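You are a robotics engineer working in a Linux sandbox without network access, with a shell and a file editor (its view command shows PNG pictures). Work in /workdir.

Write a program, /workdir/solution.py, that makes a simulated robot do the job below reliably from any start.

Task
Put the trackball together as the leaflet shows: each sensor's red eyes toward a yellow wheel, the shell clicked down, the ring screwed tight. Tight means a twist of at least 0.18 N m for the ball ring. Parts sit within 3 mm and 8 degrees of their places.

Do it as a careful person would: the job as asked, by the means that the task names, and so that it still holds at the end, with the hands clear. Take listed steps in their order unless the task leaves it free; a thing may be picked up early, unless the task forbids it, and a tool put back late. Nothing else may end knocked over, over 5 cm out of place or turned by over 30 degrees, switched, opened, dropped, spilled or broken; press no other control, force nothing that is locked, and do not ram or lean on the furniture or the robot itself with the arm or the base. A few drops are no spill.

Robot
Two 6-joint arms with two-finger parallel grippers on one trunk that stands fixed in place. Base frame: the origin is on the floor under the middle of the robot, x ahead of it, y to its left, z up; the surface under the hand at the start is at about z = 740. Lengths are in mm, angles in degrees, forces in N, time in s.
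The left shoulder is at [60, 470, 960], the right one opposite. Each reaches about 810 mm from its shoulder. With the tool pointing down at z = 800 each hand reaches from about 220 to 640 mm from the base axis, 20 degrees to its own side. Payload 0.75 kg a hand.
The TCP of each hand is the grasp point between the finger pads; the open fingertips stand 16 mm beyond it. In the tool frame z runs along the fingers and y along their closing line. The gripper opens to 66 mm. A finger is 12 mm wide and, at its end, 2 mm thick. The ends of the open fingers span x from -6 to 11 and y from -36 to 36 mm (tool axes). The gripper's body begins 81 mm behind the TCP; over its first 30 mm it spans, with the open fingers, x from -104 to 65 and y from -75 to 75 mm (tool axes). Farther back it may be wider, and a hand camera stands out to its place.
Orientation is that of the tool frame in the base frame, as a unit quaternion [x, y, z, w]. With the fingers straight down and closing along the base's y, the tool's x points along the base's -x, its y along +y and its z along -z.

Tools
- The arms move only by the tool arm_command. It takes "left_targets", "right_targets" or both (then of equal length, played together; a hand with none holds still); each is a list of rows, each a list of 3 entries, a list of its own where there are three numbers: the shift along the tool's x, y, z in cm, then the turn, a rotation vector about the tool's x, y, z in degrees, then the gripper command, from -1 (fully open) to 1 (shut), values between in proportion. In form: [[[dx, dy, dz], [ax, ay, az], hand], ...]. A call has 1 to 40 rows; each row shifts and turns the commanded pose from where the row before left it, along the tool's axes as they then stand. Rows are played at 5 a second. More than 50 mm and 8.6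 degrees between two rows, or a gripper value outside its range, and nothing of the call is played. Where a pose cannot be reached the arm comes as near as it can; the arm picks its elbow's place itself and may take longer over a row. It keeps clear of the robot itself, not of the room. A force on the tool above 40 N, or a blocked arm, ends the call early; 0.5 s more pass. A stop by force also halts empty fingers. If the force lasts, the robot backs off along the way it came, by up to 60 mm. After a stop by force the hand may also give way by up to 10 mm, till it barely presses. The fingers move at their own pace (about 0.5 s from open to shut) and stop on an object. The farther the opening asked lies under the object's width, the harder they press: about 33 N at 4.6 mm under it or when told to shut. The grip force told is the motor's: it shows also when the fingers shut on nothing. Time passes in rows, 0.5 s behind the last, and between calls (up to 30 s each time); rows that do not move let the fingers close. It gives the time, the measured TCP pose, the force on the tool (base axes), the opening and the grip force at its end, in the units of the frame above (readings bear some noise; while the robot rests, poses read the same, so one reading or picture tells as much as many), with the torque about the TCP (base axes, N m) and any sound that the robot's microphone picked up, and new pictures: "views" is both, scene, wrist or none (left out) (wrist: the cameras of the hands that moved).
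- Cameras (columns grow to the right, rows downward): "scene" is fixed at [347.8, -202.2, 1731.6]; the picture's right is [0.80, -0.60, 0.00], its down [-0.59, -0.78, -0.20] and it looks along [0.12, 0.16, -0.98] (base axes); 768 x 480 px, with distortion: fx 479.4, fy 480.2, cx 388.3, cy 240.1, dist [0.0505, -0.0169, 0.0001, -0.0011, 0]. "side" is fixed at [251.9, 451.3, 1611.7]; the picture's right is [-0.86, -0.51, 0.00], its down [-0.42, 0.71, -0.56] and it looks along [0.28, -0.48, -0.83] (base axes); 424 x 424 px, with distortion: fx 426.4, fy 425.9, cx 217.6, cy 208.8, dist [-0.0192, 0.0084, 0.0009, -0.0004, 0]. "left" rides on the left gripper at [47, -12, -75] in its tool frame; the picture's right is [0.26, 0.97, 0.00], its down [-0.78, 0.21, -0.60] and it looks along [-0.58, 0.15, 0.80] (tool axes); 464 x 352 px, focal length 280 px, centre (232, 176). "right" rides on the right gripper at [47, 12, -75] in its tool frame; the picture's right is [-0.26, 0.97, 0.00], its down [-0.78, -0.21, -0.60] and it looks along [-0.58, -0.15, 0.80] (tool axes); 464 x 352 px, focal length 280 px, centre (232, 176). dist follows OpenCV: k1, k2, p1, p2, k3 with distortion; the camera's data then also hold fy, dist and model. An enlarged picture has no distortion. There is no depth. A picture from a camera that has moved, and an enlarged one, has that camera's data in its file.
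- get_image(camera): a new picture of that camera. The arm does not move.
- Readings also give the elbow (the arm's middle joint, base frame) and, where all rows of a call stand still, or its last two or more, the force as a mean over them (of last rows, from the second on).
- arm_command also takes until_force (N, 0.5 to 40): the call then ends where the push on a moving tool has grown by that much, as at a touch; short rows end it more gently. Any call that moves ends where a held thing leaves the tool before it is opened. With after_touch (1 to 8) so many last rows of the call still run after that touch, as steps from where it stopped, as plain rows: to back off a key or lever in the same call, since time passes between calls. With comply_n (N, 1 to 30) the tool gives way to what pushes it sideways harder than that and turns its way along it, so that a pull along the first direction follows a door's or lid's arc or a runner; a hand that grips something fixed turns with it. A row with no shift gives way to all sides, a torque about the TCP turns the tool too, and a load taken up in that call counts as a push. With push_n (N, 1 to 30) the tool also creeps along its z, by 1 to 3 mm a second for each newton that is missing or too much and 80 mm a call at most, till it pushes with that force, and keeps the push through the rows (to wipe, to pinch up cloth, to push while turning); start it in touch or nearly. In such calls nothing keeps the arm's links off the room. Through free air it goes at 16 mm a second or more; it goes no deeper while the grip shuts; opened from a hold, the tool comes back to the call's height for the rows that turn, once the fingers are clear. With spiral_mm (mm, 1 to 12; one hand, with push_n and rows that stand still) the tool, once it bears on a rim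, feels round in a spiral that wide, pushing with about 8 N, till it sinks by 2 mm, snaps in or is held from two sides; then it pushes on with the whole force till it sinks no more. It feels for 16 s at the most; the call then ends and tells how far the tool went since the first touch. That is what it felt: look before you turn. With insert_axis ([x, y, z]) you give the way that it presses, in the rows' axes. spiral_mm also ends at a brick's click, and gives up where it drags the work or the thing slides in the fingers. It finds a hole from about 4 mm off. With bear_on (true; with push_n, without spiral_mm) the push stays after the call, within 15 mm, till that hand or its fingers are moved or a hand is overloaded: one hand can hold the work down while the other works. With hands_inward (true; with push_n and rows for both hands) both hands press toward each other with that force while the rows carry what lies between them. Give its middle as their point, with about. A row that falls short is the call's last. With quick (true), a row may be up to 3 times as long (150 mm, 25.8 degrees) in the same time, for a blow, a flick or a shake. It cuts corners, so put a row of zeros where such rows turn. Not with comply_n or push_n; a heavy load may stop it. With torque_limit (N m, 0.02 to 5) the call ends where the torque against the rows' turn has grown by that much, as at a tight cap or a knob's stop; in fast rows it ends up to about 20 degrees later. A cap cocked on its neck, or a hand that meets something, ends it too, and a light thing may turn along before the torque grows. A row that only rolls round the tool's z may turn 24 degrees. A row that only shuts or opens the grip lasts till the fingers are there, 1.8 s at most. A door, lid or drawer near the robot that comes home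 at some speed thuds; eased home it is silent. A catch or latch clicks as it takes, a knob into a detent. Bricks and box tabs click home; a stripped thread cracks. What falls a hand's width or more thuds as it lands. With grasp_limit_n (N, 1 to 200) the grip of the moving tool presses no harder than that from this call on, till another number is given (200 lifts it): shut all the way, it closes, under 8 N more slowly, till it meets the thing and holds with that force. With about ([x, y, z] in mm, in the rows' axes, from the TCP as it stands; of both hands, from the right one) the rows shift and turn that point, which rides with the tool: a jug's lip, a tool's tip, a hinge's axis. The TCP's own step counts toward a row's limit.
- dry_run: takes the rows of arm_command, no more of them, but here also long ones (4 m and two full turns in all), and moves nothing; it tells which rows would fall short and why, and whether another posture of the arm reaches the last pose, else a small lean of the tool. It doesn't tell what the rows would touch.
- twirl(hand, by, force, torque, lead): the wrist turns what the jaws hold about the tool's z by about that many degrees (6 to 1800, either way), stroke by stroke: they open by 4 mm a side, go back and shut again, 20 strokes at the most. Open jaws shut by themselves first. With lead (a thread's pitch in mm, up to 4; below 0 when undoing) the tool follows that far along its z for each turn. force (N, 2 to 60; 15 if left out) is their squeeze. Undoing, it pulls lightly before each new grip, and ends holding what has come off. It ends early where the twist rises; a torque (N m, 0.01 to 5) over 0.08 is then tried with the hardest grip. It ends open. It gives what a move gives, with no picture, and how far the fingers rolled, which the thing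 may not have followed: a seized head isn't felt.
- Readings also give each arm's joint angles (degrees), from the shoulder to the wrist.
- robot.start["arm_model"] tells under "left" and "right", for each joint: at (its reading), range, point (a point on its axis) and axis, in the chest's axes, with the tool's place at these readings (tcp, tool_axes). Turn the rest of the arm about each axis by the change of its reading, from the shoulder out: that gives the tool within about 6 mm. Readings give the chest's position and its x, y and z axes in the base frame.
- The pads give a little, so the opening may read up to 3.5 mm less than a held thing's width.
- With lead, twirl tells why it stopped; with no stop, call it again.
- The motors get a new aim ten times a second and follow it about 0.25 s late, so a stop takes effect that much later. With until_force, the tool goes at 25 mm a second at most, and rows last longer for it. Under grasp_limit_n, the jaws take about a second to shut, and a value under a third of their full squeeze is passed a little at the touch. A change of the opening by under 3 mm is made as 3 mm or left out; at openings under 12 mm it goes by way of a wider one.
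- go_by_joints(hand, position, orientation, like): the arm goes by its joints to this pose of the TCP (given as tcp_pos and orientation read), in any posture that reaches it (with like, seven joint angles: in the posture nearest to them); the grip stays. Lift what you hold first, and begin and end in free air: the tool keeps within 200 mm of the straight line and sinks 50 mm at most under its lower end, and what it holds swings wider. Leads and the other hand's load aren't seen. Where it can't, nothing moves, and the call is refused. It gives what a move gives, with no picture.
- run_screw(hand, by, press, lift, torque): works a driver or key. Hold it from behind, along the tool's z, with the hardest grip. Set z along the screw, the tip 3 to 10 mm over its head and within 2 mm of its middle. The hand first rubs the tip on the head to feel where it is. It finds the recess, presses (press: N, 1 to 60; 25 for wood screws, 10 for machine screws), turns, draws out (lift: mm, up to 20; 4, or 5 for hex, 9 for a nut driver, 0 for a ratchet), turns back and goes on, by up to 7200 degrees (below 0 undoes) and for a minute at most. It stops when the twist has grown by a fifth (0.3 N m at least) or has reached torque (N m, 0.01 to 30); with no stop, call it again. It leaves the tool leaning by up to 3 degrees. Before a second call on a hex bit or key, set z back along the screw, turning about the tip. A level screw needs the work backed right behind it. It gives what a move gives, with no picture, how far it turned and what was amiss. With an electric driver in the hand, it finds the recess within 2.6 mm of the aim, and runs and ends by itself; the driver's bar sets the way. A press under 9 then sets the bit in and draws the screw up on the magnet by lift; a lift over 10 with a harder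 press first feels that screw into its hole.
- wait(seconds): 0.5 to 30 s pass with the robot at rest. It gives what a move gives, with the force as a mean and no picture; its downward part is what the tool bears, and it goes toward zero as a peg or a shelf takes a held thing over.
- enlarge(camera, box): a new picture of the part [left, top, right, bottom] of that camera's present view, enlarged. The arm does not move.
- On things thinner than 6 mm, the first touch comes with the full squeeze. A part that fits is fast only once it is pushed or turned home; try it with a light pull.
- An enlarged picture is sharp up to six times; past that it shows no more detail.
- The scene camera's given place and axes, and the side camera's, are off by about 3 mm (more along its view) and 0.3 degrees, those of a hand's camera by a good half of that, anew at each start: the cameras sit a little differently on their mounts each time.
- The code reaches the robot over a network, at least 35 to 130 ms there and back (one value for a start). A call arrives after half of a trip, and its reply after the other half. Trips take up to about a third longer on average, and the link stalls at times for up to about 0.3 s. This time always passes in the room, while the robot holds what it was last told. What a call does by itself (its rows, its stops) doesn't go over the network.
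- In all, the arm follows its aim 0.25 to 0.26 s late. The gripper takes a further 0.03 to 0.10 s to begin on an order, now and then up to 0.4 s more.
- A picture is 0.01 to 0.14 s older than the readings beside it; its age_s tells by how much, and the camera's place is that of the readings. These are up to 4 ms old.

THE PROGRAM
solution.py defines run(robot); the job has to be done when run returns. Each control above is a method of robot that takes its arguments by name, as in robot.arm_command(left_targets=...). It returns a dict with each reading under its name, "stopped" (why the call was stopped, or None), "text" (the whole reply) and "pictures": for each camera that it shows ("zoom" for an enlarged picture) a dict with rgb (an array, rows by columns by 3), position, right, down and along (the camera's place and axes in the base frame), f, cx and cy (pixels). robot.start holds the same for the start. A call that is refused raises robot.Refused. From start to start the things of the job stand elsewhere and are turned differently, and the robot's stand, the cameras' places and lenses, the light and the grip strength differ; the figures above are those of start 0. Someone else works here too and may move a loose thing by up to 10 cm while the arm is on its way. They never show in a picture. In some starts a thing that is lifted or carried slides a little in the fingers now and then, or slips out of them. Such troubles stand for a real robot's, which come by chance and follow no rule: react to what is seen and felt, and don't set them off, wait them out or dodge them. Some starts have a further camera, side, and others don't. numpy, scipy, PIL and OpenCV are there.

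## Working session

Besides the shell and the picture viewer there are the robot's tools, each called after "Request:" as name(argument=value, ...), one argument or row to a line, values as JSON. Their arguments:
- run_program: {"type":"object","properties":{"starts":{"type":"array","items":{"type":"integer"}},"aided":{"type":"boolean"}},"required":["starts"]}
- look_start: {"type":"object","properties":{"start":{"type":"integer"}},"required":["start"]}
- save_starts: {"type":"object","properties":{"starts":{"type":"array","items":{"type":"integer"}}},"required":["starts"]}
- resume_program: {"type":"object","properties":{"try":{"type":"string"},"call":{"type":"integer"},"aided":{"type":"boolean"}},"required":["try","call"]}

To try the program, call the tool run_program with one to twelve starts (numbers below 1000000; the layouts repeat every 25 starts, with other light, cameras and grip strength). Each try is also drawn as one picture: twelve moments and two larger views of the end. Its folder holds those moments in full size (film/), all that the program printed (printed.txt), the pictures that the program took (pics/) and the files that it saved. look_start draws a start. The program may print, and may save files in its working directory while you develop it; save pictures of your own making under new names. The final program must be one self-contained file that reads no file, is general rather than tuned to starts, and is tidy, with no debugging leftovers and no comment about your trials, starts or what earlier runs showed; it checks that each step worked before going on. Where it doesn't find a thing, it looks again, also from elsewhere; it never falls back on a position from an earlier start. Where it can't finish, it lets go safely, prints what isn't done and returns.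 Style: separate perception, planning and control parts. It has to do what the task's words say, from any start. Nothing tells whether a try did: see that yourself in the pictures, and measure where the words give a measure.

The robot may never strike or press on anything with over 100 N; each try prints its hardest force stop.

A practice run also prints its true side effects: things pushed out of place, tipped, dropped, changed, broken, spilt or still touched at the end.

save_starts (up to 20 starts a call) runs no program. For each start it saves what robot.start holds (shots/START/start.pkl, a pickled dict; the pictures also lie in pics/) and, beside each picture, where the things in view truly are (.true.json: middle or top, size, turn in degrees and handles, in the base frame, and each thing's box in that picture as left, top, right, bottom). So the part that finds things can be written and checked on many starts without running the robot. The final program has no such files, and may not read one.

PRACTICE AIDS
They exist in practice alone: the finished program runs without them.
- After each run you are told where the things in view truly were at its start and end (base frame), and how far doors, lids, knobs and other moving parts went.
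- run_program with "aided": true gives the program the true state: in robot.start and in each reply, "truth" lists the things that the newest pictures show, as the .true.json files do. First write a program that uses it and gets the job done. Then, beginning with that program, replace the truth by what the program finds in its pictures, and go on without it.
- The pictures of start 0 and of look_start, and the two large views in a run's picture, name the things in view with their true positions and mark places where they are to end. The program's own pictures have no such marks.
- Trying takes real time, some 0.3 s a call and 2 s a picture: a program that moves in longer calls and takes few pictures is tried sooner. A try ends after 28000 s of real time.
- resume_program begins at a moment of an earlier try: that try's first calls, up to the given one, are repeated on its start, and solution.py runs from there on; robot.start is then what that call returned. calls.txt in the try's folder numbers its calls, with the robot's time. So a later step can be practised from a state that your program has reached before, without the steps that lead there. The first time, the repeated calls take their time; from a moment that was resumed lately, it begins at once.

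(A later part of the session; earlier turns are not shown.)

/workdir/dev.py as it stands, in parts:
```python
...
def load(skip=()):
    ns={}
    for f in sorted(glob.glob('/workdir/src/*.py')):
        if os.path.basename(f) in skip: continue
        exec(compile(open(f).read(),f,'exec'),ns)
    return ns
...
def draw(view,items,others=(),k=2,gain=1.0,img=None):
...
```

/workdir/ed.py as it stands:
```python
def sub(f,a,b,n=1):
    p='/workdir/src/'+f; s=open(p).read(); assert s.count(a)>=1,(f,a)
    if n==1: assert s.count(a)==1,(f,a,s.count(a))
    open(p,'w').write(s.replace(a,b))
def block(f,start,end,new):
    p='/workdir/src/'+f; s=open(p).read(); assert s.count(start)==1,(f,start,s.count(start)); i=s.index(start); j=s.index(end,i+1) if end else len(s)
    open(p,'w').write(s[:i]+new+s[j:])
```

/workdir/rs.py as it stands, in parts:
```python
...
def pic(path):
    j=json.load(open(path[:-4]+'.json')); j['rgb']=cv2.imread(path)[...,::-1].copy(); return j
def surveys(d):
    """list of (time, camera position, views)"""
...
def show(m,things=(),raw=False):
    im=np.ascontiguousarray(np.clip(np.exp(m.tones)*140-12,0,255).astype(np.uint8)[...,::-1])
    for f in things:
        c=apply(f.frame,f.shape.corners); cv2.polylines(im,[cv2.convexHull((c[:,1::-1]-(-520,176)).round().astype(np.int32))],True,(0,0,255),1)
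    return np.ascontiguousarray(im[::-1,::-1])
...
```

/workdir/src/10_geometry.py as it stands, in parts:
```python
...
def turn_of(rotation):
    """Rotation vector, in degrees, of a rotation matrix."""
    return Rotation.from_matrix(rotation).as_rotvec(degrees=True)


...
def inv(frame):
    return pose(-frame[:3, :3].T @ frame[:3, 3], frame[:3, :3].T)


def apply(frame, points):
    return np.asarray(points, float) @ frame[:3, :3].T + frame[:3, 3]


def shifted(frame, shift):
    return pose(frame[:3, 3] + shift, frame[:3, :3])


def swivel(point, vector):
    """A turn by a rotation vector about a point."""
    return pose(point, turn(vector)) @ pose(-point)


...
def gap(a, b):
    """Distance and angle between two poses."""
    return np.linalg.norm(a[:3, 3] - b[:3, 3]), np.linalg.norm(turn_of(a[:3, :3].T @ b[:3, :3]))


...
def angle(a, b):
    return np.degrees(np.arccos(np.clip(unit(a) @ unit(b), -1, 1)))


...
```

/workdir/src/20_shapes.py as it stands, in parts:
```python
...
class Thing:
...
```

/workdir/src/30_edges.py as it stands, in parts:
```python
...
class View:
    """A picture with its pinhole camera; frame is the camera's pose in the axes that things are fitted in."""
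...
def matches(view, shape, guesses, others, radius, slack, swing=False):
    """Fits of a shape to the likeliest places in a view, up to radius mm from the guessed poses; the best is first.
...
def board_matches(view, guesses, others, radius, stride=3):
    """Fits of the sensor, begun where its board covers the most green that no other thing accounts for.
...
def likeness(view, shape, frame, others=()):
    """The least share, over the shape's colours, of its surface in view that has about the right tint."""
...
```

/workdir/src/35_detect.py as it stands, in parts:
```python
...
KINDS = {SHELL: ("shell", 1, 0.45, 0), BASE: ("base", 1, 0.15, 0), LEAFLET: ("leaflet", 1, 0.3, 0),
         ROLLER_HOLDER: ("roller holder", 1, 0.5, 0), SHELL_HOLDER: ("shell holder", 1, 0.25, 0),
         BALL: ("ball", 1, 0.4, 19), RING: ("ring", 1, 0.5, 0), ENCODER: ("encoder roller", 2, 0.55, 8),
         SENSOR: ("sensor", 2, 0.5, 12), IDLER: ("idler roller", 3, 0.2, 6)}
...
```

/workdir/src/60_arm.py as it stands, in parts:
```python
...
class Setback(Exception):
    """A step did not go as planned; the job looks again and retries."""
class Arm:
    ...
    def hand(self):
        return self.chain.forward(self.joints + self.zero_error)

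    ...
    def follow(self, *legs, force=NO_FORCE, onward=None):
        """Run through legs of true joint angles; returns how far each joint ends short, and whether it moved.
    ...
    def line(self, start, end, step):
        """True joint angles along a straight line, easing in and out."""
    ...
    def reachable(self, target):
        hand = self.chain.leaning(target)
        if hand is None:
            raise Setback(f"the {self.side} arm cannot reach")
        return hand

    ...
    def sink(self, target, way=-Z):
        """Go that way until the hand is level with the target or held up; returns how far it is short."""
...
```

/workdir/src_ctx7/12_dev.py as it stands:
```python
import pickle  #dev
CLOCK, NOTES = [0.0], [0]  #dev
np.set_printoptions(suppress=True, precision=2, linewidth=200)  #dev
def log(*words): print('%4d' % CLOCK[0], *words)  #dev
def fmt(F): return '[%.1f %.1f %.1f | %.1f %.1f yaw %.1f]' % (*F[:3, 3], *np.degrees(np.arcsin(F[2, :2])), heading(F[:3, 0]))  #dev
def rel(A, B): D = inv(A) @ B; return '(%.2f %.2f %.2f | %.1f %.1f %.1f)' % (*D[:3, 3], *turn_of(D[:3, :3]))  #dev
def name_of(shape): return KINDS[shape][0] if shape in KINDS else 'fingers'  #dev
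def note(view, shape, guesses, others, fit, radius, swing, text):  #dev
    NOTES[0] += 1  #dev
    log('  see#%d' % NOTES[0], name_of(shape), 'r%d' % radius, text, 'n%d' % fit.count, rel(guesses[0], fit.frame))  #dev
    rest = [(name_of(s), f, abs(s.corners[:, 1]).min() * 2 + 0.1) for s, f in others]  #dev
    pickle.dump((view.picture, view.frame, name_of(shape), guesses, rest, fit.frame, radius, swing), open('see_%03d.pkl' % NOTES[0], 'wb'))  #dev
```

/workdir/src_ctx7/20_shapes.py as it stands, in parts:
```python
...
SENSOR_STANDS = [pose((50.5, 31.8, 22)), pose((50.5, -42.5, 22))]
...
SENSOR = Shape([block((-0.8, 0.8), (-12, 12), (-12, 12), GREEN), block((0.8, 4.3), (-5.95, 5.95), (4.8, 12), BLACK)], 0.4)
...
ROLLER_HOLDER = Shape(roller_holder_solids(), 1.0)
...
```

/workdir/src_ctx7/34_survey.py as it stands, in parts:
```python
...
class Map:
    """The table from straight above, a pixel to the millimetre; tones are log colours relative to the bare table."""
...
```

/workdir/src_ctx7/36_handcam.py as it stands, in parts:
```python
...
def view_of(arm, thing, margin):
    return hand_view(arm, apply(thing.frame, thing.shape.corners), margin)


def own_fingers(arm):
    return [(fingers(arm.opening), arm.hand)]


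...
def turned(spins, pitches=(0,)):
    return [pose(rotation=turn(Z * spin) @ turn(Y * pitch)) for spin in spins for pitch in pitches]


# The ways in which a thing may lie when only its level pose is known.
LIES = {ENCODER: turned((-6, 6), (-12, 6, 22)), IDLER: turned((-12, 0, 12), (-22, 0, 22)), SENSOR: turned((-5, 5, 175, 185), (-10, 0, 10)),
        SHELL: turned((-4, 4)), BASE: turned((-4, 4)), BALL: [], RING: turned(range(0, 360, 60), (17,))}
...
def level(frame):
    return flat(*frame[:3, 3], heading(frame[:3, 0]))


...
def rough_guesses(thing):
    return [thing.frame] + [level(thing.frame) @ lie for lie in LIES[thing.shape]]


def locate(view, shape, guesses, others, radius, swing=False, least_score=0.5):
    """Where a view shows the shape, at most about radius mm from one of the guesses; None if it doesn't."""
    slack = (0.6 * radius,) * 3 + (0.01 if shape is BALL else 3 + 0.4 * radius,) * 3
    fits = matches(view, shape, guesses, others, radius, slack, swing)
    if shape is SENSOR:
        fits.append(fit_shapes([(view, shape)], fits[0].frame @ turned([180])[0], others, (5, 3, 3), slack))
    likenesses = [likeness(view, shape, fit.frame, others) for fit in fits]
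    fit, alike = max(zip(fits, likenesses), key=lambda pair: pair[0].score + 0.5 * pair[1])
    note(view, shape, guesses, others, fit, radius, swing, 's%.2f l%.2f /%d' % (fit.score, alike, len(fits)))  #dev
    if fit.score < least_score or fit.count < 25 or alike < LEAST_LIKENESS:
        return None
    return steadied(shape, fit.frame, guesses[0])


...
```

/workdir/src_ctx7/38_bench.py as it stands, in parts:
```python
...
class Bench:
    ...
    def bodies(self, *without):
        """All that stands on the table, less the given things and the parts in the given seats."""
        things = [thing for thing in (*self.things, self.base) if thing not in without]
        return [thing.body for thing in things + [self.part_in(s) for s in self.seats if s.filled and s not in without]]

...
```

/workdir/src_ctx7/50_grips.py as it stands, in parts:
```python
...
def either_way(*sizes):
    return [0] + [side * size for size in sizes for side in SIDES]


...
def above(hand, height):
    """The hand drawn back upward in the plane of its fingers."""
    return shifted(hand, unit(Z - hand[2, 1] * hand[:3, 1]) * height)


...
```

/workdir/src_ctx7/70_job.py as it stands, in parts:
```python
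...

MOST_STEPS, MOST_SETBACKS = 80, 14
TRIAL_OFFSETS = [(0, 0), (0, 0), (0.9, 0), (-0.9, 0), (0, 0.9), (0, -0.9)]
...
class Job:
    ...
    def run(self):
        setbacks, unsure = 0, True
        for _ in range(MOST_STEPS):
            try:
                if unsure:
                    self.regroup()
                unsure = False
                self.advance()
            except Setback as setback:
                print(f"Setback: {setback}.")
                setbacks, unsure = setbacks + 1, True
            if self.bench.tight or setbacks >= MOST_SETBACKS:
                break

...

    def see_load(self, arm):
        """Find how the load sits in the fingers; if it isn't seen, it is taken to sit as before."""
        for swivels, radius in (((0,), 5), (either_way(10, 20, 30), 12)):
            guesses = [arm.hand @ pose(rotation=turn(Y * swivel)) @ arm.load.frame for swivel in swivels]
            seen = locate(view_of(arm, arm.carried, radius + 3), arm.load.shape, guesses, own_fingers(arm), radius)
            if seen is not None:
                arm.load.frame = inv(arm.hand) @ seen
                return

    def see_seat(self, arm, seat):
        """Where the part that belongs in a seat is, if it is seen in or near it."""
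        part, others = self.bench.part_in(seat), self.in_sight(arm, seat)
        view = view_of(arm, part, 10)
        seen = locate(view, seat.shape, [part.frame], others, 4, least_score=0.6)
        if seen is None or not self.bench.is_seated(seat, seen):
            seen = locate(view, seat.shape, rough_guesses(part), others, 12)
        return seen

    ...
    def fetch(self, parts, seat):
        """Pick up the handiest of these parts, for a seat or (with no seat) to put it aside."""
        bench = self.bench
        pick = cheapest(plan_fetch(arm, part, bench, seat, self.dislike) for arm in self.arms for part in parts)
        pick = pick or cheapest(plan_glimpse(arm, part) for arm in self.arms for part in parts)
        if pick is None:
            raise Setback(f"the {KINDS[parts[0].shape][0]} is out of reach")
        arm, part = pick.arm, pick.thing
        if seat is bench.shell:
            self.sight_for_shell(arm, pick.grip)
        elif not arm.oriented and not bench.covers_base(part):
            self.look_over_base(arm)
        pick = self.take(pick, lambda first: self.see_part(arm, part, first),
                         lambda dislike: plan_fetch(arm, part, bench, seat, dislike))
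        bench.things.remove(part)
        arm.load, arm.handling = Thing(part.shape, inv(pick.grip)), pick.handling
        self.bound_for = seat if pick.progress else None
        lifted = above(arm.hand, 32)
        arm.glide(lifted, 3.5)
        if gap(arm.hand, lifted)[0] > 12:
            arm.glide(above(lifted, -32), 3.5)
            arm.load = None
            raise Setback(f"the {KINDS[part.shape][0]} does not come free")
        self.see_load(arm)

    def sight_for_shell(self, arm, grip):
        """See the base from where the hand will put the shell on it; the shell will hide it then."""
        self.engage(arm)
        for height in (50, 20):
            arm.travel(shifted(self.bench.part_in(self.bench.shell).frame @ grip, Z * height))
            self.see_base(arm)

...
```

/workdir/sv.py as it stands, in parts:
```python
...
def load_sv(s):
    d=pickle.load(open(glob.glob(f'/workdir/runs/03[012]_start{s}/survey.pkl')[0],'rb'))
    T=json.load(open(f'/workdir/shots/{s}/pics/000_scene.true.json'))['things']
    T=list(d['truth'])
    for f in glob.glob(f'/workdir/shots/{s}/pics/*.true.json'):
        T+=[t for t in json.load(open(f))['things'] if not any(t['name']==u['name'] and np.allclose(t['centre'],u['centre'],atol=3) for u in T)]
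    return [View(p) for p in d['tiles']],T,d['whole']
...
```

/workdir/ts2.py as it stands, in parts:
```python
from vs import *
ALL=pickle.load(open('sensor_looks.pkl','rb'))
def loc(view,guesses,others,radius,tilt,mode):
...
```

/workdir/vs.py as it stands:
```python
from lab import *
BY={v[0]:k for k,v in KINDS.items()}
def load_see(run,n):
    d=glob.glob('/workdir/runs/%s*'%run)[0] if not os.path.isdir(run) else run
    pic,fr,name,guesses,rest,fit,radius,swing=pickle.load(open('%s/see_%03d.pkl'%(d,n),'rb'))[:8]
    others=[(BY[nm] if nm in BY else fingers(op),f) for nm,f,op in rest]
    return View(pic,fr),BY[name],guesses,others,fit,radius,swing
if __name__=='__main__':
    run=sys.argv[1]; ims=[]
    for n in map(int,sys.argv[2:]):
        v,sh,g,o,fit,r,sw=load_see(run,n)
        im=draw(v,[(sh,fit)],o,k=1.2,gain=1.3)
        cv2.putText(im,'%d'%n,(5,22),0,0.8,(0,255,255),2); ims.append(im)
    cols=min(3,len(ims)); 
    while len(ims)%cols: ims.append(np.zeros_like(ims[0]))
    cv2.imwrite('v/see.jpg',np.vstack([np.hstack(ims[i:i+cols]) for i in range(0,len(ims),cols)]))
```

View /workdir/v/see.jpg

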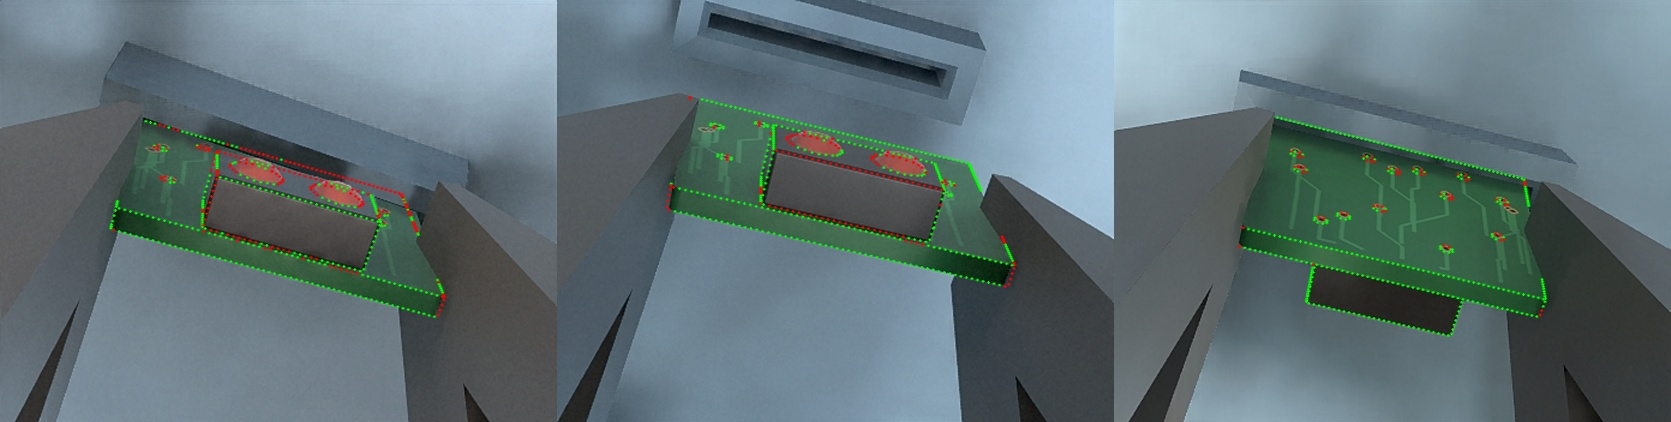

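```bash
cd /workdir; grep -n "see#49 \|see#48 " runs/041_start113/printed.txt; grep -n "see#53 " runs/041_start107/printed.txt; awk '$0 ~ / 56[3-9]\./' runs/041_start113/calls.txt | cut -c1-150 | head; echo; awk '$0 ~ / 5(3[6-9]|40)\./' runs/041_start107/calls.txt | cut -c1-150| head; head -3 runs/041_start107/calls.txt | cut -c1-200
```

```text
189: 555   see#48 sensor r6 s0.91 l0.95 /2 n344 (-0.02 -0.01 0.52 | -0.1 -0.5 -0.2)
196: 568   see#49 sensor r5 s0.96 l0.93 /4 n287 (1.32 0.46 -0.37 | 2.7 -1.3 1.3)
202: 540   see#53 sensor r5 s0.60 l0.77 /4 n241 (-0.56 -0.12 -0.19 | -0.9 2.1 -2.2)
329 564.4 s arm_command
330 565.8 s arm_command
331 568.8 s arm_command
332 568.8 s enlarge

297 536.2 s arm_command
298 537.6 s arm_command
299 540.6 s arm_command
300 540.7 s enlarge
1 1.6 s arm_command
2 1.7 s get_image
3 3.1 s arm_command
```

```bash
cd /workdir; cat > solution.py <<'E'
import pickle
def run(robot):
    p=robot.get_image(camera="left")["pictures"]["left"]
    pickle.dump(p,open("wide.pkl","wb"))
E
```

```text
(no output)
```

Request:
resume_program(
  try="041_start113",
  call=332,
)

```text
start 113: the program ran to its end; ended at 569 s after 1 calls; force stops 0; side effects: tb sensor is still touched; picture: runs/044_start113/film.png
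truly, at the start (base frame, mm): trackball base middle [579.0, -27.0, 752.0], turned -25.0 degrees; encoder roller middle [586.0, 163.0, 758.0], turned -78.0 degrees; sensor board middle [552.0, 118.0, 762.0], turned -90.0 degrees; encoder roller middle [518.0, 208.0, 763.0], turned -90.0 degrees; sensor board middle [478.0, 118.0, 762.0], turned -90.0 degrees; idler roller middle [406.0, 183.0, 746.0], turned 77.0 degrees; tracker ball middle [567.0, -332.0, 773.0], turned -102.0 degrees; trackball shell middle [550.0, -208.0, 766.0], turned -102.0 degrees; ball ring middle [440.0, -323.0, 752.0], turned -89.0 degrees; shell holder middle [547.0, -254.0, 754.0], turned -102.0 degrees; roller holder middle [520.0, 170.0, 754.0], turned -90.0 degrees
truly, at the end (base frame, mm): trackball base middle [299.0, 14.0, 752.0], turned -30.0 degrees; encoder roller middle [318.0, 3.0, 760.0], turned 60.0 degrees; sensor board middle [553.0, 121.0, 780.0], turned -90.0 degrees; encoder roller middle [305.0, 51.0, 760.0], turned -30.0 degrees; sensor board middle [479.0, 119.0, 785.0], turned -91.0 degrees; idler roller middle [284.0, 19.0, 760.0], turned 105.0 degrees; tracker ball middle [567.0, -332.0, 773.0], turned -102.0 degrees; trackball shell middle [550.0, -208.0, 766.0], turned -102.0 degrees; ball ring middle [440.0, -323.0, 752.0], turned -89.0 degrees; roller holder middle [521.0, 171.0, 768.0], turned -90.0 degrees; trackball leaflet middle [782.0, 47.0, 873.0], turned -87.0 degrees; shell holder middle [547.0, -254.0, 754.0], turned -102.0 degrees
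```

Request:
resume_program(
  try="041_start107",
  call=300,
)

```text
start 107: the program ran to its end; ended at 541 s after 1 calls; force stops 0; side effects: tb sensor is still touched; picture: runs/045_start107/film.png
truly, at the start (base frame, mm): trackball base middle [551.0, -22.0, 752.0], turned -98.0 degrees; encoder roller middle [582.0, 232.0, 758.0], turned 88.0 degrees; sensor board middle [552.0, 118.0, 762.0], turned -90.0 degrees; encoder roller middle [518.0, 208.0, 763.0], turned -90.0 degrees; sensor board middle [478.0, 118.0, 762.0], turned -90.0 degrees; idler roller middle [440.0, 75.0, 751.0], turned 66.0 degrees; tracker ball middle [568.0, -313.0, 773.0], turned -77.0 degrees; trackball shell middle [478.0, -202.0, 766.0], turned 153.0 degrees; ball ring middle [445.0, -354.0, 753.0], turned -5.0 degrees; shell holder middle [516.0, -251.0, 754.0], turned -77.0 degrees; roller holder middle [520.0, 170.0, 754.0], turned -90.0 degrees
truly, at the end (base frame, mm): trackball base middle [287.0, 18.0, 752.0], turned -103.0 degrees; encoder roller middle [282.0, -3.0, 760.0], turned -13.0 degrees; sensor board middle [543.0, 118.0, 784.0], turned -92.0 degrees; encoder roller middle [324.0, 23.0, 760.0], turned -103.0 degrees; sensor board middle [330.0, 53.0, 760.0], turned -103.0 degrees; idler roller middle [288.0, 34.0, 760.0], turned 32.0 degrees; tracker ball middle [568.0, -313.0, 773.0], turned -77.0 degrees; trackball shell middle [478.0, -202.0, 766.0], turned 153.0 degrees; ball ring middle [445.0, -354.0, 753.0], turned -5.0 degrees; roller holder middle [515.0, 172.0, 767.0], turned -93.0 degrees; trackball leaflet middle [775.0, 31.0, 873.0], turned -91.0 degrees; shell holder middle [516.0, -251.0, 754.0],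 turned -77.0 degrees
```

```bash
cd /workdir; export OMP_NUM_THREADS=1 OPENBLAS_NUM_THREADS=1; python - <<'E'
from vs import *
for d,a,b in pickle.load(open('picks.pkl','rb')):
    if b is None: continue
    v,sh,g,o,fit,radius,_=load_see(d,b); s6=load_see(d,a)[4]
    print(d[-3:],b,(g[0]-s6)[:3,3].round(1),end=' | ')
ims=[]
for w,d,a,b in (('044_start113','041_start113',48,49),('045_start107','041_start107',52,53)):
    p=pickle.load(open('runs/%s/wide.pkl'%w,'rb')); v,sh,g,o,fit,radius,_=load_see(d,b); o6=load_see(d,a)[3]
    H=[f for s,f in o6 if s is ROLLER_HOLDER][0]; W=View(p,v.frame); oo=o+[(SENSOR,fit)]
    f=matches(W,ROLLER_HOLDER,[H],oo,8,(4,4,4,2,2,3))[0]; print('\n',f[:2],rel(H,f.frame))
    ims.append(draw(W,[(ROLLER_HOLDER,f.frame)],oo,k=1.5,gain=1.3))
cv2.imwrite('v/see.jpg',np.hstack(ims))
E
grep -h "roller holder r16" runs/041*/printed.txt | awk '{print $6,$9}' | sort | tr '\n' ';'
```

```text
rt2 40 [-1.4  1.3 29.4] | rt2 49 [-0.9  0.4 30.5] | rt2 71 [-0.2  0.4 30.7] | 101 34 [-0.9 -0.7 30.5] | 101 43 [-1.3  1.8 31.3] | 109 38 [-0.6  0.2 29.6] | 109 51 [-4.8 -0.2 27.6] | 110 39 [-0.7  0.  28.3] | 110 51 [-5.1 -0.5 30.3] | 100 33 [-1.1  1.3 29. ] | 100 44 [-0.9  1.7 30.2] | 103 40 [-1.1 -0.1 31.1] | 103 49 [-5.   0.9 29.9] | 103 58 [ 1.   4.8 28.8] | 103 66 [ 1.1 -3.5 32.5] | 105 41 [ 0.4  0.4 29. ] | 105 50 [-7.3  0.4 28.7] | 107 44 [ 0.5 -0.9 27.5] | 107 53 [-10.1   0.4  23.2] | 107 62 [-0.4  2.1 28.2] | 108 35 [-1.1  2.3 29.8] | 108 44 [ 0.1  1.  31.4] | 111 71 [-0.3 -0.4 29.4] | 111 80 [ 0.8 -0.9 31.1] | 113 49 [-2.4  2.7 22.6] | 118 63 [ 0.8 -1.7 29.1] | 118 76 [-0.9  0.7 29.8] | 119 34 [-5.   3.2 30.2] | 119 47 [-7.9 -0.8 28.4] | 122 35 [ 0.5 -0.1 32. ] | 122 44 [-0.6  0.2 31.5] | 126 38 [-0.7 -0.4 30.4] | 126 53 [-0.5 -0.7 30.9] | 
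 (np.float64(0.496513249651325), 242) (2.13 6.94 3.21 | 0.6 -1.4 0.9)

 (np.float64(0.5115961800818554), 217) (-0.99 -5.74 3.89 | 0.1 0.4 -2.9)
s0.00 n0;s0.00 n0;s0.00 n0;s0.00 n0;s0.00 n0;s0.63 n266;s0.65 n281;s0.66 n298;s0.66 n306;s0.68 n237;s0.69 n295;s0.69 n310;s0.69 n317;s0.70 n323;s0.71 n304;s0.71 n306;s0.72 n307;s0.72 n317;s0.72 n320;s0.73 n316;s0.73 n322;s0.73 n333;s0.74 n317;s0.74 n328;s0.75 n238;s0.75 n305;s0.75 n319;s0.75 n333;s0.76 n331;s0.76 n340;s0.76 n345;s0.77 n343;s0.77 n353;s0.78 n302;s0.78 n340;s0.78 n341;s0.78 n343;s0.78 n352;s0.79 n339;s0.79 n354;s0.79 n366;s0.79 n368;s0.80 n362;s0.81 n358;s0.81 n360;s0.82 n108;s0.82 n342;s0.82 n357;s0.83 n149;s0.83 n369;s0.83 n384;s0.85 n368;s0.86 n234;s0.86 n389;s0.87 n382;s0.88 n282;s0.88 n322;s0.89 n389;s0.90 n407;s0.91 n128;s0.92 n410;s0.92 n410;s0.92 n418;s0.93 n303;s0.95 n102;s0.95 n320;s0.97 n147;s0.98 n112;s0.98 n128;s0.98 n136;s0.98 n146;s0.99 n147;s1.00 n382;
```

View /workdir/v/see.jpg

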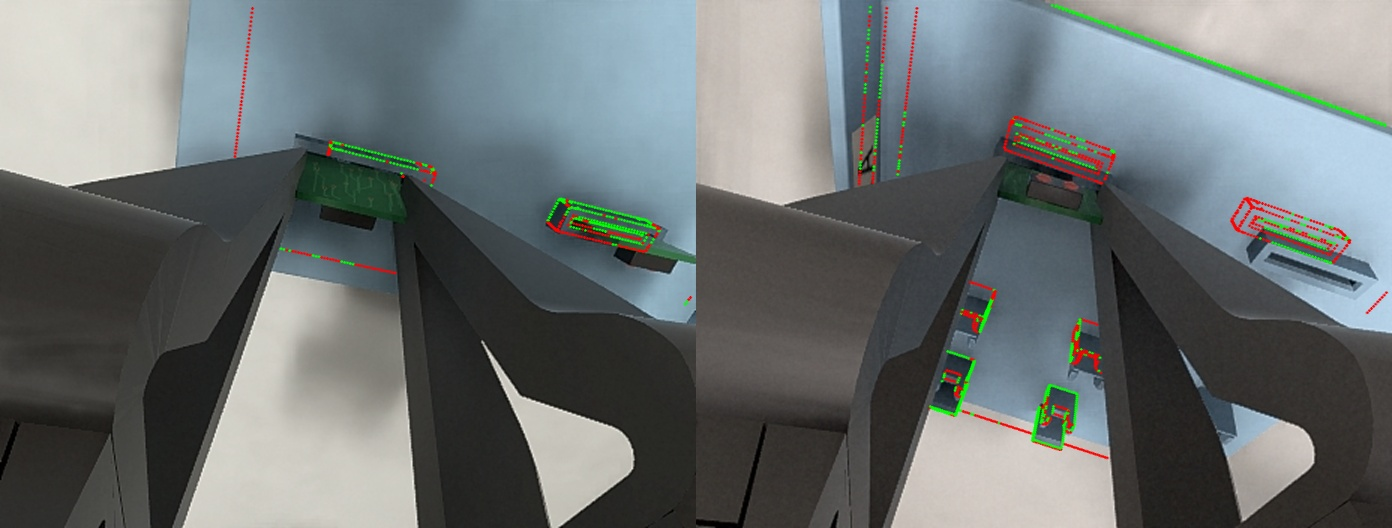

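```bash
cd /workdir; export OMP_NUM_THREADS=1 OPENBLAS_NUM_THREADS=1; python - <<'E'
from ed import *
block('70_job.py','''        lifted = above(arm.hand, 32)''','''    def sight_for_shell''','''        self.draw_out(arm)
        self.see_load(arm)

    def draw_out(self, arm):
        """Lift the load straight up. If it takes its holder along, the arm is weighed down, and both are set back."""
        start = arm.hand
        lifted = arm.reachable(shifted(start, 32 * Z))
        for _ in range(3):
            arm.follow(arm.line(arm.hand, lifted, 3.5))
            log('   lifted', (arm.hand - lifted)[:3, 3], arm.force)  #dev
            if lifted[2, 3] - arm.hand[2, 3] < (6 if arm.load.shape is SENSOR else 12):
                return
            arm.follow(arm.line(arm.hand, shifted(start, 8 * Z), 3.5))
            if arm.sink(start) < 3.0:
                break
        name, arm.load = KINDS[arm.load.shape][0], None
        raise Setback(f"the {name} does not come free")

''')
block('70_job.py','''    def see_load(self, arm):''','''    def see_seat''','''    def see_load(self, arm):
        """Find how the load sits in the fingers; if it isn't seen, it is taken to sit as before."""
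        shape, others = arm.load.shape, own_fingers(arm) + self.bench.bodies()
        searches = [(range(-30, 31, 2), 5), (range(-60, 61, 3), 12)] if shape is SENSOR else [((0,), 5), (either_way(10, 20, 30), 12)]
        for swivels, radius in searches:
            guesses = [arm.hand @ swivel(-6 * Z, Y * degrees) @ arm.load.frame for degrees in sorted(swivels, key=abs)]
            seen = locate(view_of(arm, arm.carried, radius + 3), shape, guesses, others, radius)
            if seen is not None:
                arm.load.frame = inv(arm.hand) @ seen
                return

''')
block('36_handcam.py','''    fits = matches(view, shape, guesses, others, radius, slack, swing)
''','''    likenesses =''','''    if shape is SENSOR:
        fits = board_matches(view, guesses, others, radius)
    else:
        fits = matches(view, shape, guesses, others, radius, slack, swing)
''')
sub('36_handcam.py','SENSOR: turned((-5, 5, 175, 185), (-10, 0, 10)),','SENSOR: turned((-6, 0, 6, 174, 180, 186)),')
sub('12_dev.py',"def log(*words): print('%4d' % CLOCK[0], *words)  #dev","def log(*words): print('%4d' % CLOCK[0], *words, file=open('log.txt', 'a'))  #dev")
sub('70_job.py','''                print(f"Setback: {setback}.")
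                setbacks,''','''                print(f"Setback: {setback}.")
                log(f"Setback: {setback}.")  #dev
                setbacks,''')
sub('70_job.py','MOST_STEPS, MOST_SETBACKS = 80, 14','MOST_STEPS, MOST_SETBACKS = 120, 25')
E
cat > ts.py <<'E'
from vs import *
ALL=pickle.load(open('sensor_looks.pkl','rb'))
def one(a):
    r,n,rad,s=a
    v,sh,g,o,fit,radius,_=load_see(r,n); t0=time.time()
    if rad=='r5': G=[o[0][1]@swivel(-6*Z,Y*l)@inv(o[0][1])@g[0] for l in range(-30,31,2)]
    elif rad in('r18','r12'): G=rough_guesses(Thing(SENSOR,level(g[0])))
    else: G=[level(g[0])]
    fits=board_matches(v,G,o,radius); L=[likeness(v,SENSOR,f.frame,o) for f in fits]
    f,l=max(zip(fits,L),key=lambda p:p[0].score+.5*p[1])
    return a,0,f.score,l,rel(fit,f.frame),'',f.frame,time.time()-t0,fmt(f.frame),f.count
if __name__=='__main__':
    L=[a for a in ALL if a[2] in sys.argv[1].split(',') and a[1]<75]
    R=list(map(one,L))
    R.sort(key=lambda x:x[2]); print(len(R),np.mean([x[7] for x in R]),np.percentile([x[2] for x in R],[5,25,50]),np.percentile([x[3] for x in R],[5,25,50]))
    print('tilt',np.percentile([angle(x[6][:3,2],Z) for x in R],[50,75,90,95]))
    for x in R[:12]: print(x[0][0][-8:],x[0][1:],'%.2f l%.2f n%d'%(x[2],x[3],x[9]),x[4],x[8])
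    ims=[]
    for x in R[:12]:
        v,sh,g,o,fit,radius,_=load_see(*x[0][:2]); im=draw(v,[(SENSOR,x[6])],o,k=0.9,gain=1.3); cv2.putText(im,'%s:%d'%(x[0][0].split('start')[-1],x[0][1]),(5,22),0,0.7,(0,255,255),2); ims.append(im)
    cv2.imwrite('v/see.jpg',np.vstack([np.hstack(ims[i:i+4]) for i in range(0,12,4)]))
E
cat lab.py | head -20; time python ts.py r18,r6
```

```text
from dev import *
import time
SHAPES={'trackball base':BASE,'encoder roller':ENCODER,'sensor board':SENSOR,'idler roller':IDLER,'trackball shell':SHELL,'ball ring':RING,'tracker ball':BALL,'shell holder':SHELL_HOLDER,'roller holder':ROLLER_HOLDER}
DROP={'trackball base':12,'trackball shell':16,'ball ring':5,'shell holder':14,'roller holder':14}
def truth_things(reply):
    out=[]
    for t in reply['truth'] if isinstance(reply['truth'],list) else reply['truth']['things']:
        if t['name'] in SHAPES or t['name']=='tracker ball':
            c=np.array(t['centre'],float); c[2]-=DROP.get(t['name'],0)
            out.append(Thing(SHAPES.get(t['name']),flat(*c,t['yaw'])))
    return out
N=[0]
def note(tag,view,items=(),others=(),k=1.5):
    N[0]+=1
    cv2.imwrite('dbg_%02d_%s.jpg'%(N[0],tag),draw(view,items,others,k=k,gain=1.3))
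    pickle.dump((view.picture,view.frame,[f for s,f in items]),open('dbg_%02d_%s.pkl'%(N[0],tag),'wb'))
def fmt(F): return '[%.1f %.1f %.1f | %.1f %.1f yaw %.1f]'%(*F[:3,3],*np.degrees(np.arcsin(F[2,:2])),heading(F[:3,0]))
def rel(A,B):
    D=inv(A)@B; return '(%.2f %.2f %.2f | %.1f %.1f %.1f)'%(*D[:3,3],*turn_of(D[:3,:3]))
class Proxy:
83 0.3495420547853033 [0.49 0.68 0.79] [0.23 0.85 0.89]
tilt [3.01 4.1  5.33 6.04]
start103 (57, 'r6', 0.66) 0.31 l0.50 n143 (-7.03 3.93 -0.20 | 2.9 -12.7 -0.2) [245.5 6.3 761.8 | -0.8 1.5 yaw -0.9]
start108 (71, 'r18', 0.42) 0.39 l0.28 n173 (-6.58 14.79 2.72 | 5.1 8.5 10.3) [301.3 245.9 745.5 | 2.3 2.0 yaw -48.2]
start108 (61, 'r18', 0.41) 0.42 l0.23 n187 (8.48 -12.02 9.27 | 14.1 1.9 -163.7) [297.5 248.1 757.4 | 4.4 -0.6 yaw -41.0]
start108 (67, 'r18', 0.43) 0.47 l0.24 n208 (-7.01 12.76 4.70 | 3.1 5.2 11.6) [299.5 245.7 750.8 | 6.4 0.3 yaw -43.0]
start108 (58, 'r18', 0.67) 0.49 l0.04 n212 (-6.40 -0.08 5.70 | 4.2 -1.6 179.4) [294.6 244.6 745.0 | 0.0 0.8 yaw 89.9]
start108 (73, 'r18', 0.39) 0.49 l0.29 n210 (-6.31 14.90 -7.07 | 2.6 5.4 8.7) [300.7 245.5 747.0 | 5.7 0.5 yaw -53.0]
start103 (62, 'r6', 0.55) 0.49 l0.82 n228 (2.02 0.07 -4.38 | -0.1 2.5 -0.0) [307.7 232.0 769.0 | -0.2 0.6 yaw -61.5]
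8_start2 (70, 'r6', 0.53) 0.50 l0.68 n231 (-0.78 -0.26 -2.38 | 2.7 -1.3 -1.2) [324.2 71.4 763.5 | -4.7 -0.3 yaw -80.1]
start108 (63, 'r18', 0.41) 0.50 l0.27 n209 (-7.26 12.24 -9.28 | -2.8 8.3 11.4) [301.2 245.4 743.9 | 5.3 -0.5 yaw -48.2]
start108 (59, 'r6', 0.61) 0.51 l0.62 n219 (-0.96 0.01 -2.48 | 0.1 -1.0 -0.1) [294.0 239.6 735.0 | 1.2 -2.4 yaw -89.3]
start108 (69, 'r18', 0.45) 0.52 l0.20 n225 (-6.49 14.00 -0.48 | 3.7 5.0 11.2) [300.1 245.9 749.8 | 6.1 0.8 yaw -43.6]
start108 (65, 'r18', 0.44) 0.52 l0.18 n228 (-8.41 11.72 0.26 | -0.6 8.3 17.8) [299.3 247.5 751.1 | 5.2 0.0 yaw -42.4]
real	0m30.353s
user	0m29.915s
sys	0m0.239s
```

View /workdir/v/see.jpg

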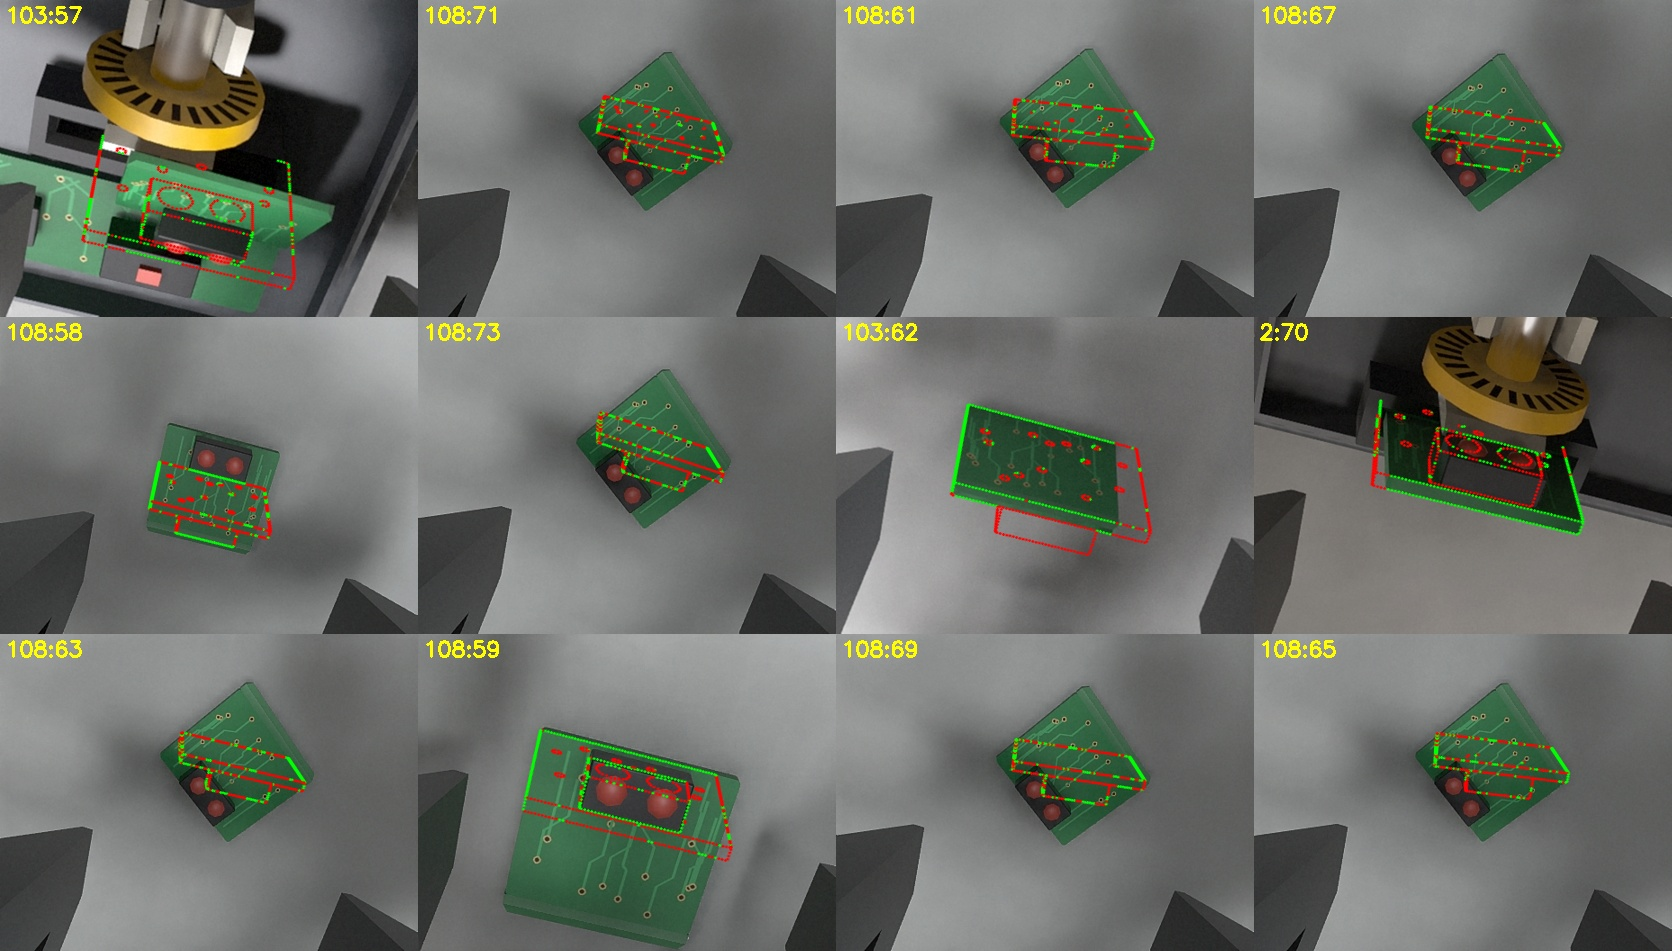

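```bash
cd /workdir; export OMP_NUM_THREADS=1 OPENBLAS_NUM_THREADS=1; cat > ts3.py <<'E'
from vs import *
out={k:[] for k in 'abcd'}
for d,a,b in pickle.load(open('picks.pkl','rb')):
  for n,rad in ((a-1,18),(a,6)):
    v,sh,g,o,fit,radius,_=load_see(d,n)
    if sh is not SENSOR: continue
    H=[f for s,f in o if s is ROLLER_HOLDER][0]
    st=min((H@s for s in SENSOR_STANDS),key=lambda s:gap(s,fit)[0])
    if gap(st,fit)[0]>15: continue
    G=rough_guesses(Thing(SENSOR,level(g[0]))) if rad==18 else [level(g[0])]
    fits=board_matches(v,G,o,radius)
    f0=max(fits[:-6],key=lambda f:f.score); f1=max(fits,key=lambda f:f.score)
    for k,f in zip('ab' if rad==18 else 'cd',(f0,f1)):
        D=inv(st)@f.frame
        if D[0,0]<0: D=D@turned([180])[0]
        out[k].append(np.r_[apply(D,(0,0,5))-(0,0,5),turn_of(D[:3,:3]),f.score])
for k in out:
    A=np.array(out[k]); print(k,len(A),'mean',A.mean(0),'sd',A.std(0),'min score',A[:,-1].min().round(2))
E
python ts3.py
```

```text
a 32 mean [ 0.86 -0.09  0.18  0.96  1.67  0.17  0.82] sd [0.35 0.23 1.12 0.42 1.01 0.38 0.1 ] min score 0.66
b 32 mean [ 0.83 -0.1   0.36  0.83  2.65  0.28  0.85] sd [0.34 0.23 1.1  0.61 1.28 0.31 0.08] min score 0.7
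c 32 mean [ 0.84 -0.05  0.38  0.86  1.71  0.25  0.78] sd [0.42 0.43 1.04 0.6  1.39 0.35 0.11] min score 0.59
d 32 mean [ 0.82 -0.05  0.55  0.86  2.73  0.26  0.8 ] sd [0.39 0.44 1.14 0.61 1.92 0.36 0.09] min score 0.64
```

```bash
cd /workdir; export OMP_NUM_THREADS=1 OPENBLAS_NUM_THREADS=1; for r in 103 118 126; do echo == $r; grep -B4 "base is not where" runs/041_start$r/printed.txt | cut -c1-140 | head -12; done; grep -A2 "base is not where" runs/041_start1{03,18}/printed.txt | cut -c1-200 | head -8
```

```text
== 103
  22    base [504.8 29.7 740.0 | -0.0 -0.1 yaw -94.5] [-0.08 -0.25  0.09  0.21  0.08  3.99]
  22 pick base left [504.8 29.7 740.0 | -0.0 -0.1 yaw -94.5] cost 20 w 40.2 53.2 prog 1.0 tilt 10
  25   see#2 base r12 s0.25 l0.00 /4 n120 (13.66 5.88 8.47 | 2.1 1.3 2.4)
  25   see#3 base r30 s0.30 l0.00 /6 n131 (-1.79 29.09 20.16 | -0.4 0.0 -0.3)
Setback: the base is not where it was.
== 118
  59       haul [3.17 0.4  1.91] [ 1.49 -0.21  0.  ] [10.3 -3.4 -5.9] 7.3
  61       haul [-0.19 -0.89  1.73] [ 1.47 -0.28  0.  ] [10.4 -5.3 -4.7] 7.3
  67   see#3 base r12 s0.30 l0.73 /4 n139 (4.76 -2.56 6.30 | 4.4 -1.4 6.6)
  67   see#4 base r30 s0.41 l0.65 /6 n200 (7.10 10.09 5.16 | -2.4 -1.1 8.0)
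Setback: the base is not where it was.
== 126
 580   see#78 ball r5 s0.74 l0.59 /1 n84 (0.96 -0.20 0.80 | 0.0 0.0 0.0)
 580 seat ball right
 588   see#79 shell r12 s0.40 l0.96 /4 n78 (9.10 -10.63 5.44 | -2.6 -0.2 4.7)
 588   see#80 shell r30 s0.48 l0.98 /6 n86 (21.97 -13.43 1.06 | -4.3 3.5 1.5)
Setback: the base is not where it was.
runs/041_start103/printed.txt:Setback: the base is not where it was.
runs/041_start103/printed.txt-  37 survey scene shell(490 -140 747;42) base(564 4 740;-94) leaflet(665 8 740;-99) roller (519 220 739;-90) shell h(513 -204 739;-95) ball(569 -275 769;-101) ring(422 -2
runs/041_start103/printed.txt-  48   see#4 base r30 s0.85 l0.97 /4 n379 (1.50 4.01 0.85 | -0.0 -0.0 -0.6)
--
runs/041_start118/printed.txt:Setback: the base is not where it was.
runs/041_start118/printed.txt-  76 survey scene shell(480 -142 748;64) base(295 24 741;-83) leaflet(707 146 740;-91) roller (502 215 739;-83) shell h(520 -190 740;-77) ball(534 -260 769;171) ring(457 
runs/041_start118/printed.txt-  86   see#5 base r30 s0.83 l1.00 /3 n369 (-1.45 -4.69 1.27 | -0.2 0.3 0.2)
```

```bash
cd /workdir; export OMP_NUM_THREADS=1 OPENBLAS_NUM_THREADS=1; cat rs.py; cat sv.py; cat td.py; cat cache_sv.py | head -20; ls runs/041_start117 | grep -v see_ | head; ls runs/041_start117/pics | head -14
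```

```text
# surveys out of a run folder
from lab import *
def pic(path):
    j=json.load(open(path[:-4]+'.json')); j['rgb']=cv2.imread(path)[...,::-1].copy(); return j
def surveys(d):
    """list of (time, camera position, views)"""
    calls={int(l.split()[0]):l.split() for l in open(d+'/calls.txt') if l[0].isdigit()}
    out=[]; last=None
    for p in sorted(glob.glob(d+'/pics/*_zoom.png'),key=lambda p:int(os.path.basename(p).split('_')[0])):
        n=int(os.path.basename(p).split('_')[0]); j=json.load(open(p[:-4]+'.json'))
        if j['position'][2]<1300: last=None; continue
        if last is None or n!=last[0]+1 or j['position']!=last[1]: out.append([float(calls[n][1]) if n in calls else -1,j['position'],[]])
        out[-1][2].append(p); last=(n,j['position'])
    return out
def chart(paths): return Map([View(pic(p)) for p in paths])
def show(m,things=(),raw=False):
    im=np.ascontiguousarray(np.clip(np.exp(m.tones)*140-12,0,255).astype(np.uint8)[...,::-1])
    for f in things:
        c=apply(f.frame,f.shape.corners); cv2.polylines(im,[cv2.convexHull((c[:,1::-1]-(-520,176)).round().astype(np.int32))],True,(0,0,255),1)
    return np.ascontiguousarray(im[::-1,::-1])
if __name__=='__main__':
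    ims=[]
    for a in sys.argv[1:]:
        run,ks=a.split(':'); S=surveys('runs/'+run)
        for k in map(int,ks.split(',')):
            m=chart(S[k][2]); im=show(m,things_on(m)); cv2.putText(im,'%s:%d t%d'%(run[-3:],k,S[k][0]),(5,30),0,1,(0,0,255),2); ims.append(cv2.resize(im,None,fx=.8,fy=.8,interpolation=cv2.INTER_AREA))
    while len(ims)%2: ims.append(ims[0]*0)
    cv2.imwrite('v/a.jpg',np.vstack([np.hstack(ims[i:i+2]) for i in range(0,len(ims),2)]))
from lab import *
def load_sv(s):
    d=pickle.load(open(glob.glob(f'/workdir/runs/03[012]_start{s}/survey.pkl')[0],'rb'))
    T=json.load(open(f'/workdir/shots/{s}/pics/000_scene.true.json'))['things']
    T=list(d['truth'])
    for f in glob.glob(f'/workdir/shots/{s}/pics/*.true.json'):
        T+=[t for t in json.load(open(f))['things'] if not any(t['name']==u['name'] and np.allclose(t['centre'],u['centre'],atol=3) for u in T)]
    return [View(p) for p in d['tiles']],T,d['whole']
if __name__=='__main__':
    ims=[]
    for s in range(25):
        m=Map(load_sv(s)[0]); im=np.ascontiguousarray(m.rgb[::-1,::-1,::-1]).astype(np.uint8); cv2.putText(im,str(s),(10,530),0,2,(0,0,255),4); ims.append(im)
    cv2.imwrite('v/a.png',mont(ims,4,440))
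from sv import *
import collections
INV={v:k for k,v in SHAPES.items()}; INV[LEAFLET]='trackball leaflet'
R=collections.defaultdict(list); ims=[]
for s in range(25):
    V,T,W=load_sv(s); m=Map(V); t0=time.time(); F=things_on(m); dt=time.time()-t0
    im=np.ascontiguousarray(np.clip(np.exp(m.tones)*172-12,0,255).astype(np.uint8)[...,::-1])
    b=[t for t in T if t['name']=='trackball base'][0]; e=[f for f in F if f.shape is BASE][0].place[:2]-b['centre'][:2]
    for f in F:
        c=apply(f.frame,f.shape.corners); cv2.polylines(im,[cv2.convexHull((c[:,1::-1]-(-520,176)).round().astype(np.int32))],True,(0,0,255),2)
        tt=[t for t in T if t['name']==INV[f.shape]]
        if f.shape is LEAFLET: R['leaflet'].append('%d:%.2f'%(s,f.score)); continue
        t=min(tt,key=lambda t:np.hypot(*(t['centre'][:2]-f.place[:2]))); d=np.hypot(*(t['centre'][:2]+e-f.place[:2])); dy=wrap(heading(f.frame[:3,0])-t['yaw'])
        if f.shape in(BALL,RING): dy=0
        if f.shape is IDLER: dy=wrap(2*dy)/2
        R[KINDS[f.shape][0]].append('%d:%.2f'%(s,f.score)+('!' if d>20 else '(%.0f,%.0f)'%(d,dy) if d>5 or abs(dy)>4 else ''))
    ims.append(np.ascontiguousarray(im[::-1,::-1]))
print(dt)
for k,v in R.items(): print(k,len(v),' '.join(v))
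cv2.imwrite('v/a.png',mont(ims,5,380))
from sv import *
INV={v:k for k,v in SHAPES.items()}
out={}
for s in range(25):
    V,T,W=load_sv(s); F=things_on(Map(V)); L=[]
    for f in F:
        fr=f.frame
        if f.shape in (ENCODER,IDLER,SENSOR,BALL,RING,SHELL):
            t=min([t for t in T if t['name']==INV[f.shape]],key=lambda t:np.hypot(*(t['centre'][:2]-f.place[:2])))
            fr=fr.copy(); fr[2,3]=t['centre'][2]-DROP.get(t['name'],0)
            if f.shape is ENCODER and t['centre'][2] in (748,758): fr=fr@pose(rotation=turn(Y*6))
        L.append((KINDS[f.shape][0],fr))
    out[s]=L
pickle.dump(out,open('found.pkl','wb'))
calls.txt
film
film.png
pics
printed.txt
solution.py
000_left.json
000_left.png
000_right.json
000_right.png
000_scene.json
000_scene.png
000_side.json
000_side.png
002_left.json
002_left.png
004_left.json
004_left.png
008_right.json
008_right.png
```

```bash
cd /workdir; export OMP_NUM_THREADS=1 OPENBLAS_NUM_THREADS=1; cat > ds.py <<'E'
# survey data set: name -> (tiles, truth)
from sv import *
import rs
def build():
    D={}
    for s in range(25):
        V,T,W=load_sv(s); D[str(s)]=([v.picture for v in V],T)
    for d in sorted(glob.glob('runs/0[3-9]*')):
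        s=int(d.split('start')[1])
        if s<100 or str(s) in D: continue
        S=rs.surveys(d)
        if S: D[str(s)]=([rs.pic(p) for p in S[0][2]],D[str(s%25)][1])
    pickle.dump(D,open('ds.pkl','wb')); return D
if __name__=='__main__':
    D=build(); print(list(D)); ims=[]
    for k in ('117','126','103','108','3','11','19','113'):
        V=[View(p) for p in D[k][0]]; m=Map(V); im=rs.show(m); cv2.putText(im,k,(5,30),0,1,(0,0,255),2); ims.append(cv2.resize(im[:, 80:1000],None,fx=.95,fy=.95,interpolation=cv2.INTER_AREA))
    cv2.imwrite('v/a.jpg',np.vstack([np.hstack(ims[i:i+2]) for i in range(0,4,2)]))
E
python ds.py
```

```text
['0', '1', '2', '3', '4', '5', '6', '7', '8', '9', '10', '11', '12', '13', '14', '15', '16', '17', '18', '19', '20', '21', '22', '23', '24', '101', '104', '109', '110', '100', '103', '105', '107', '108', '111', '113', '117', '118', '119', '122', '126']
```

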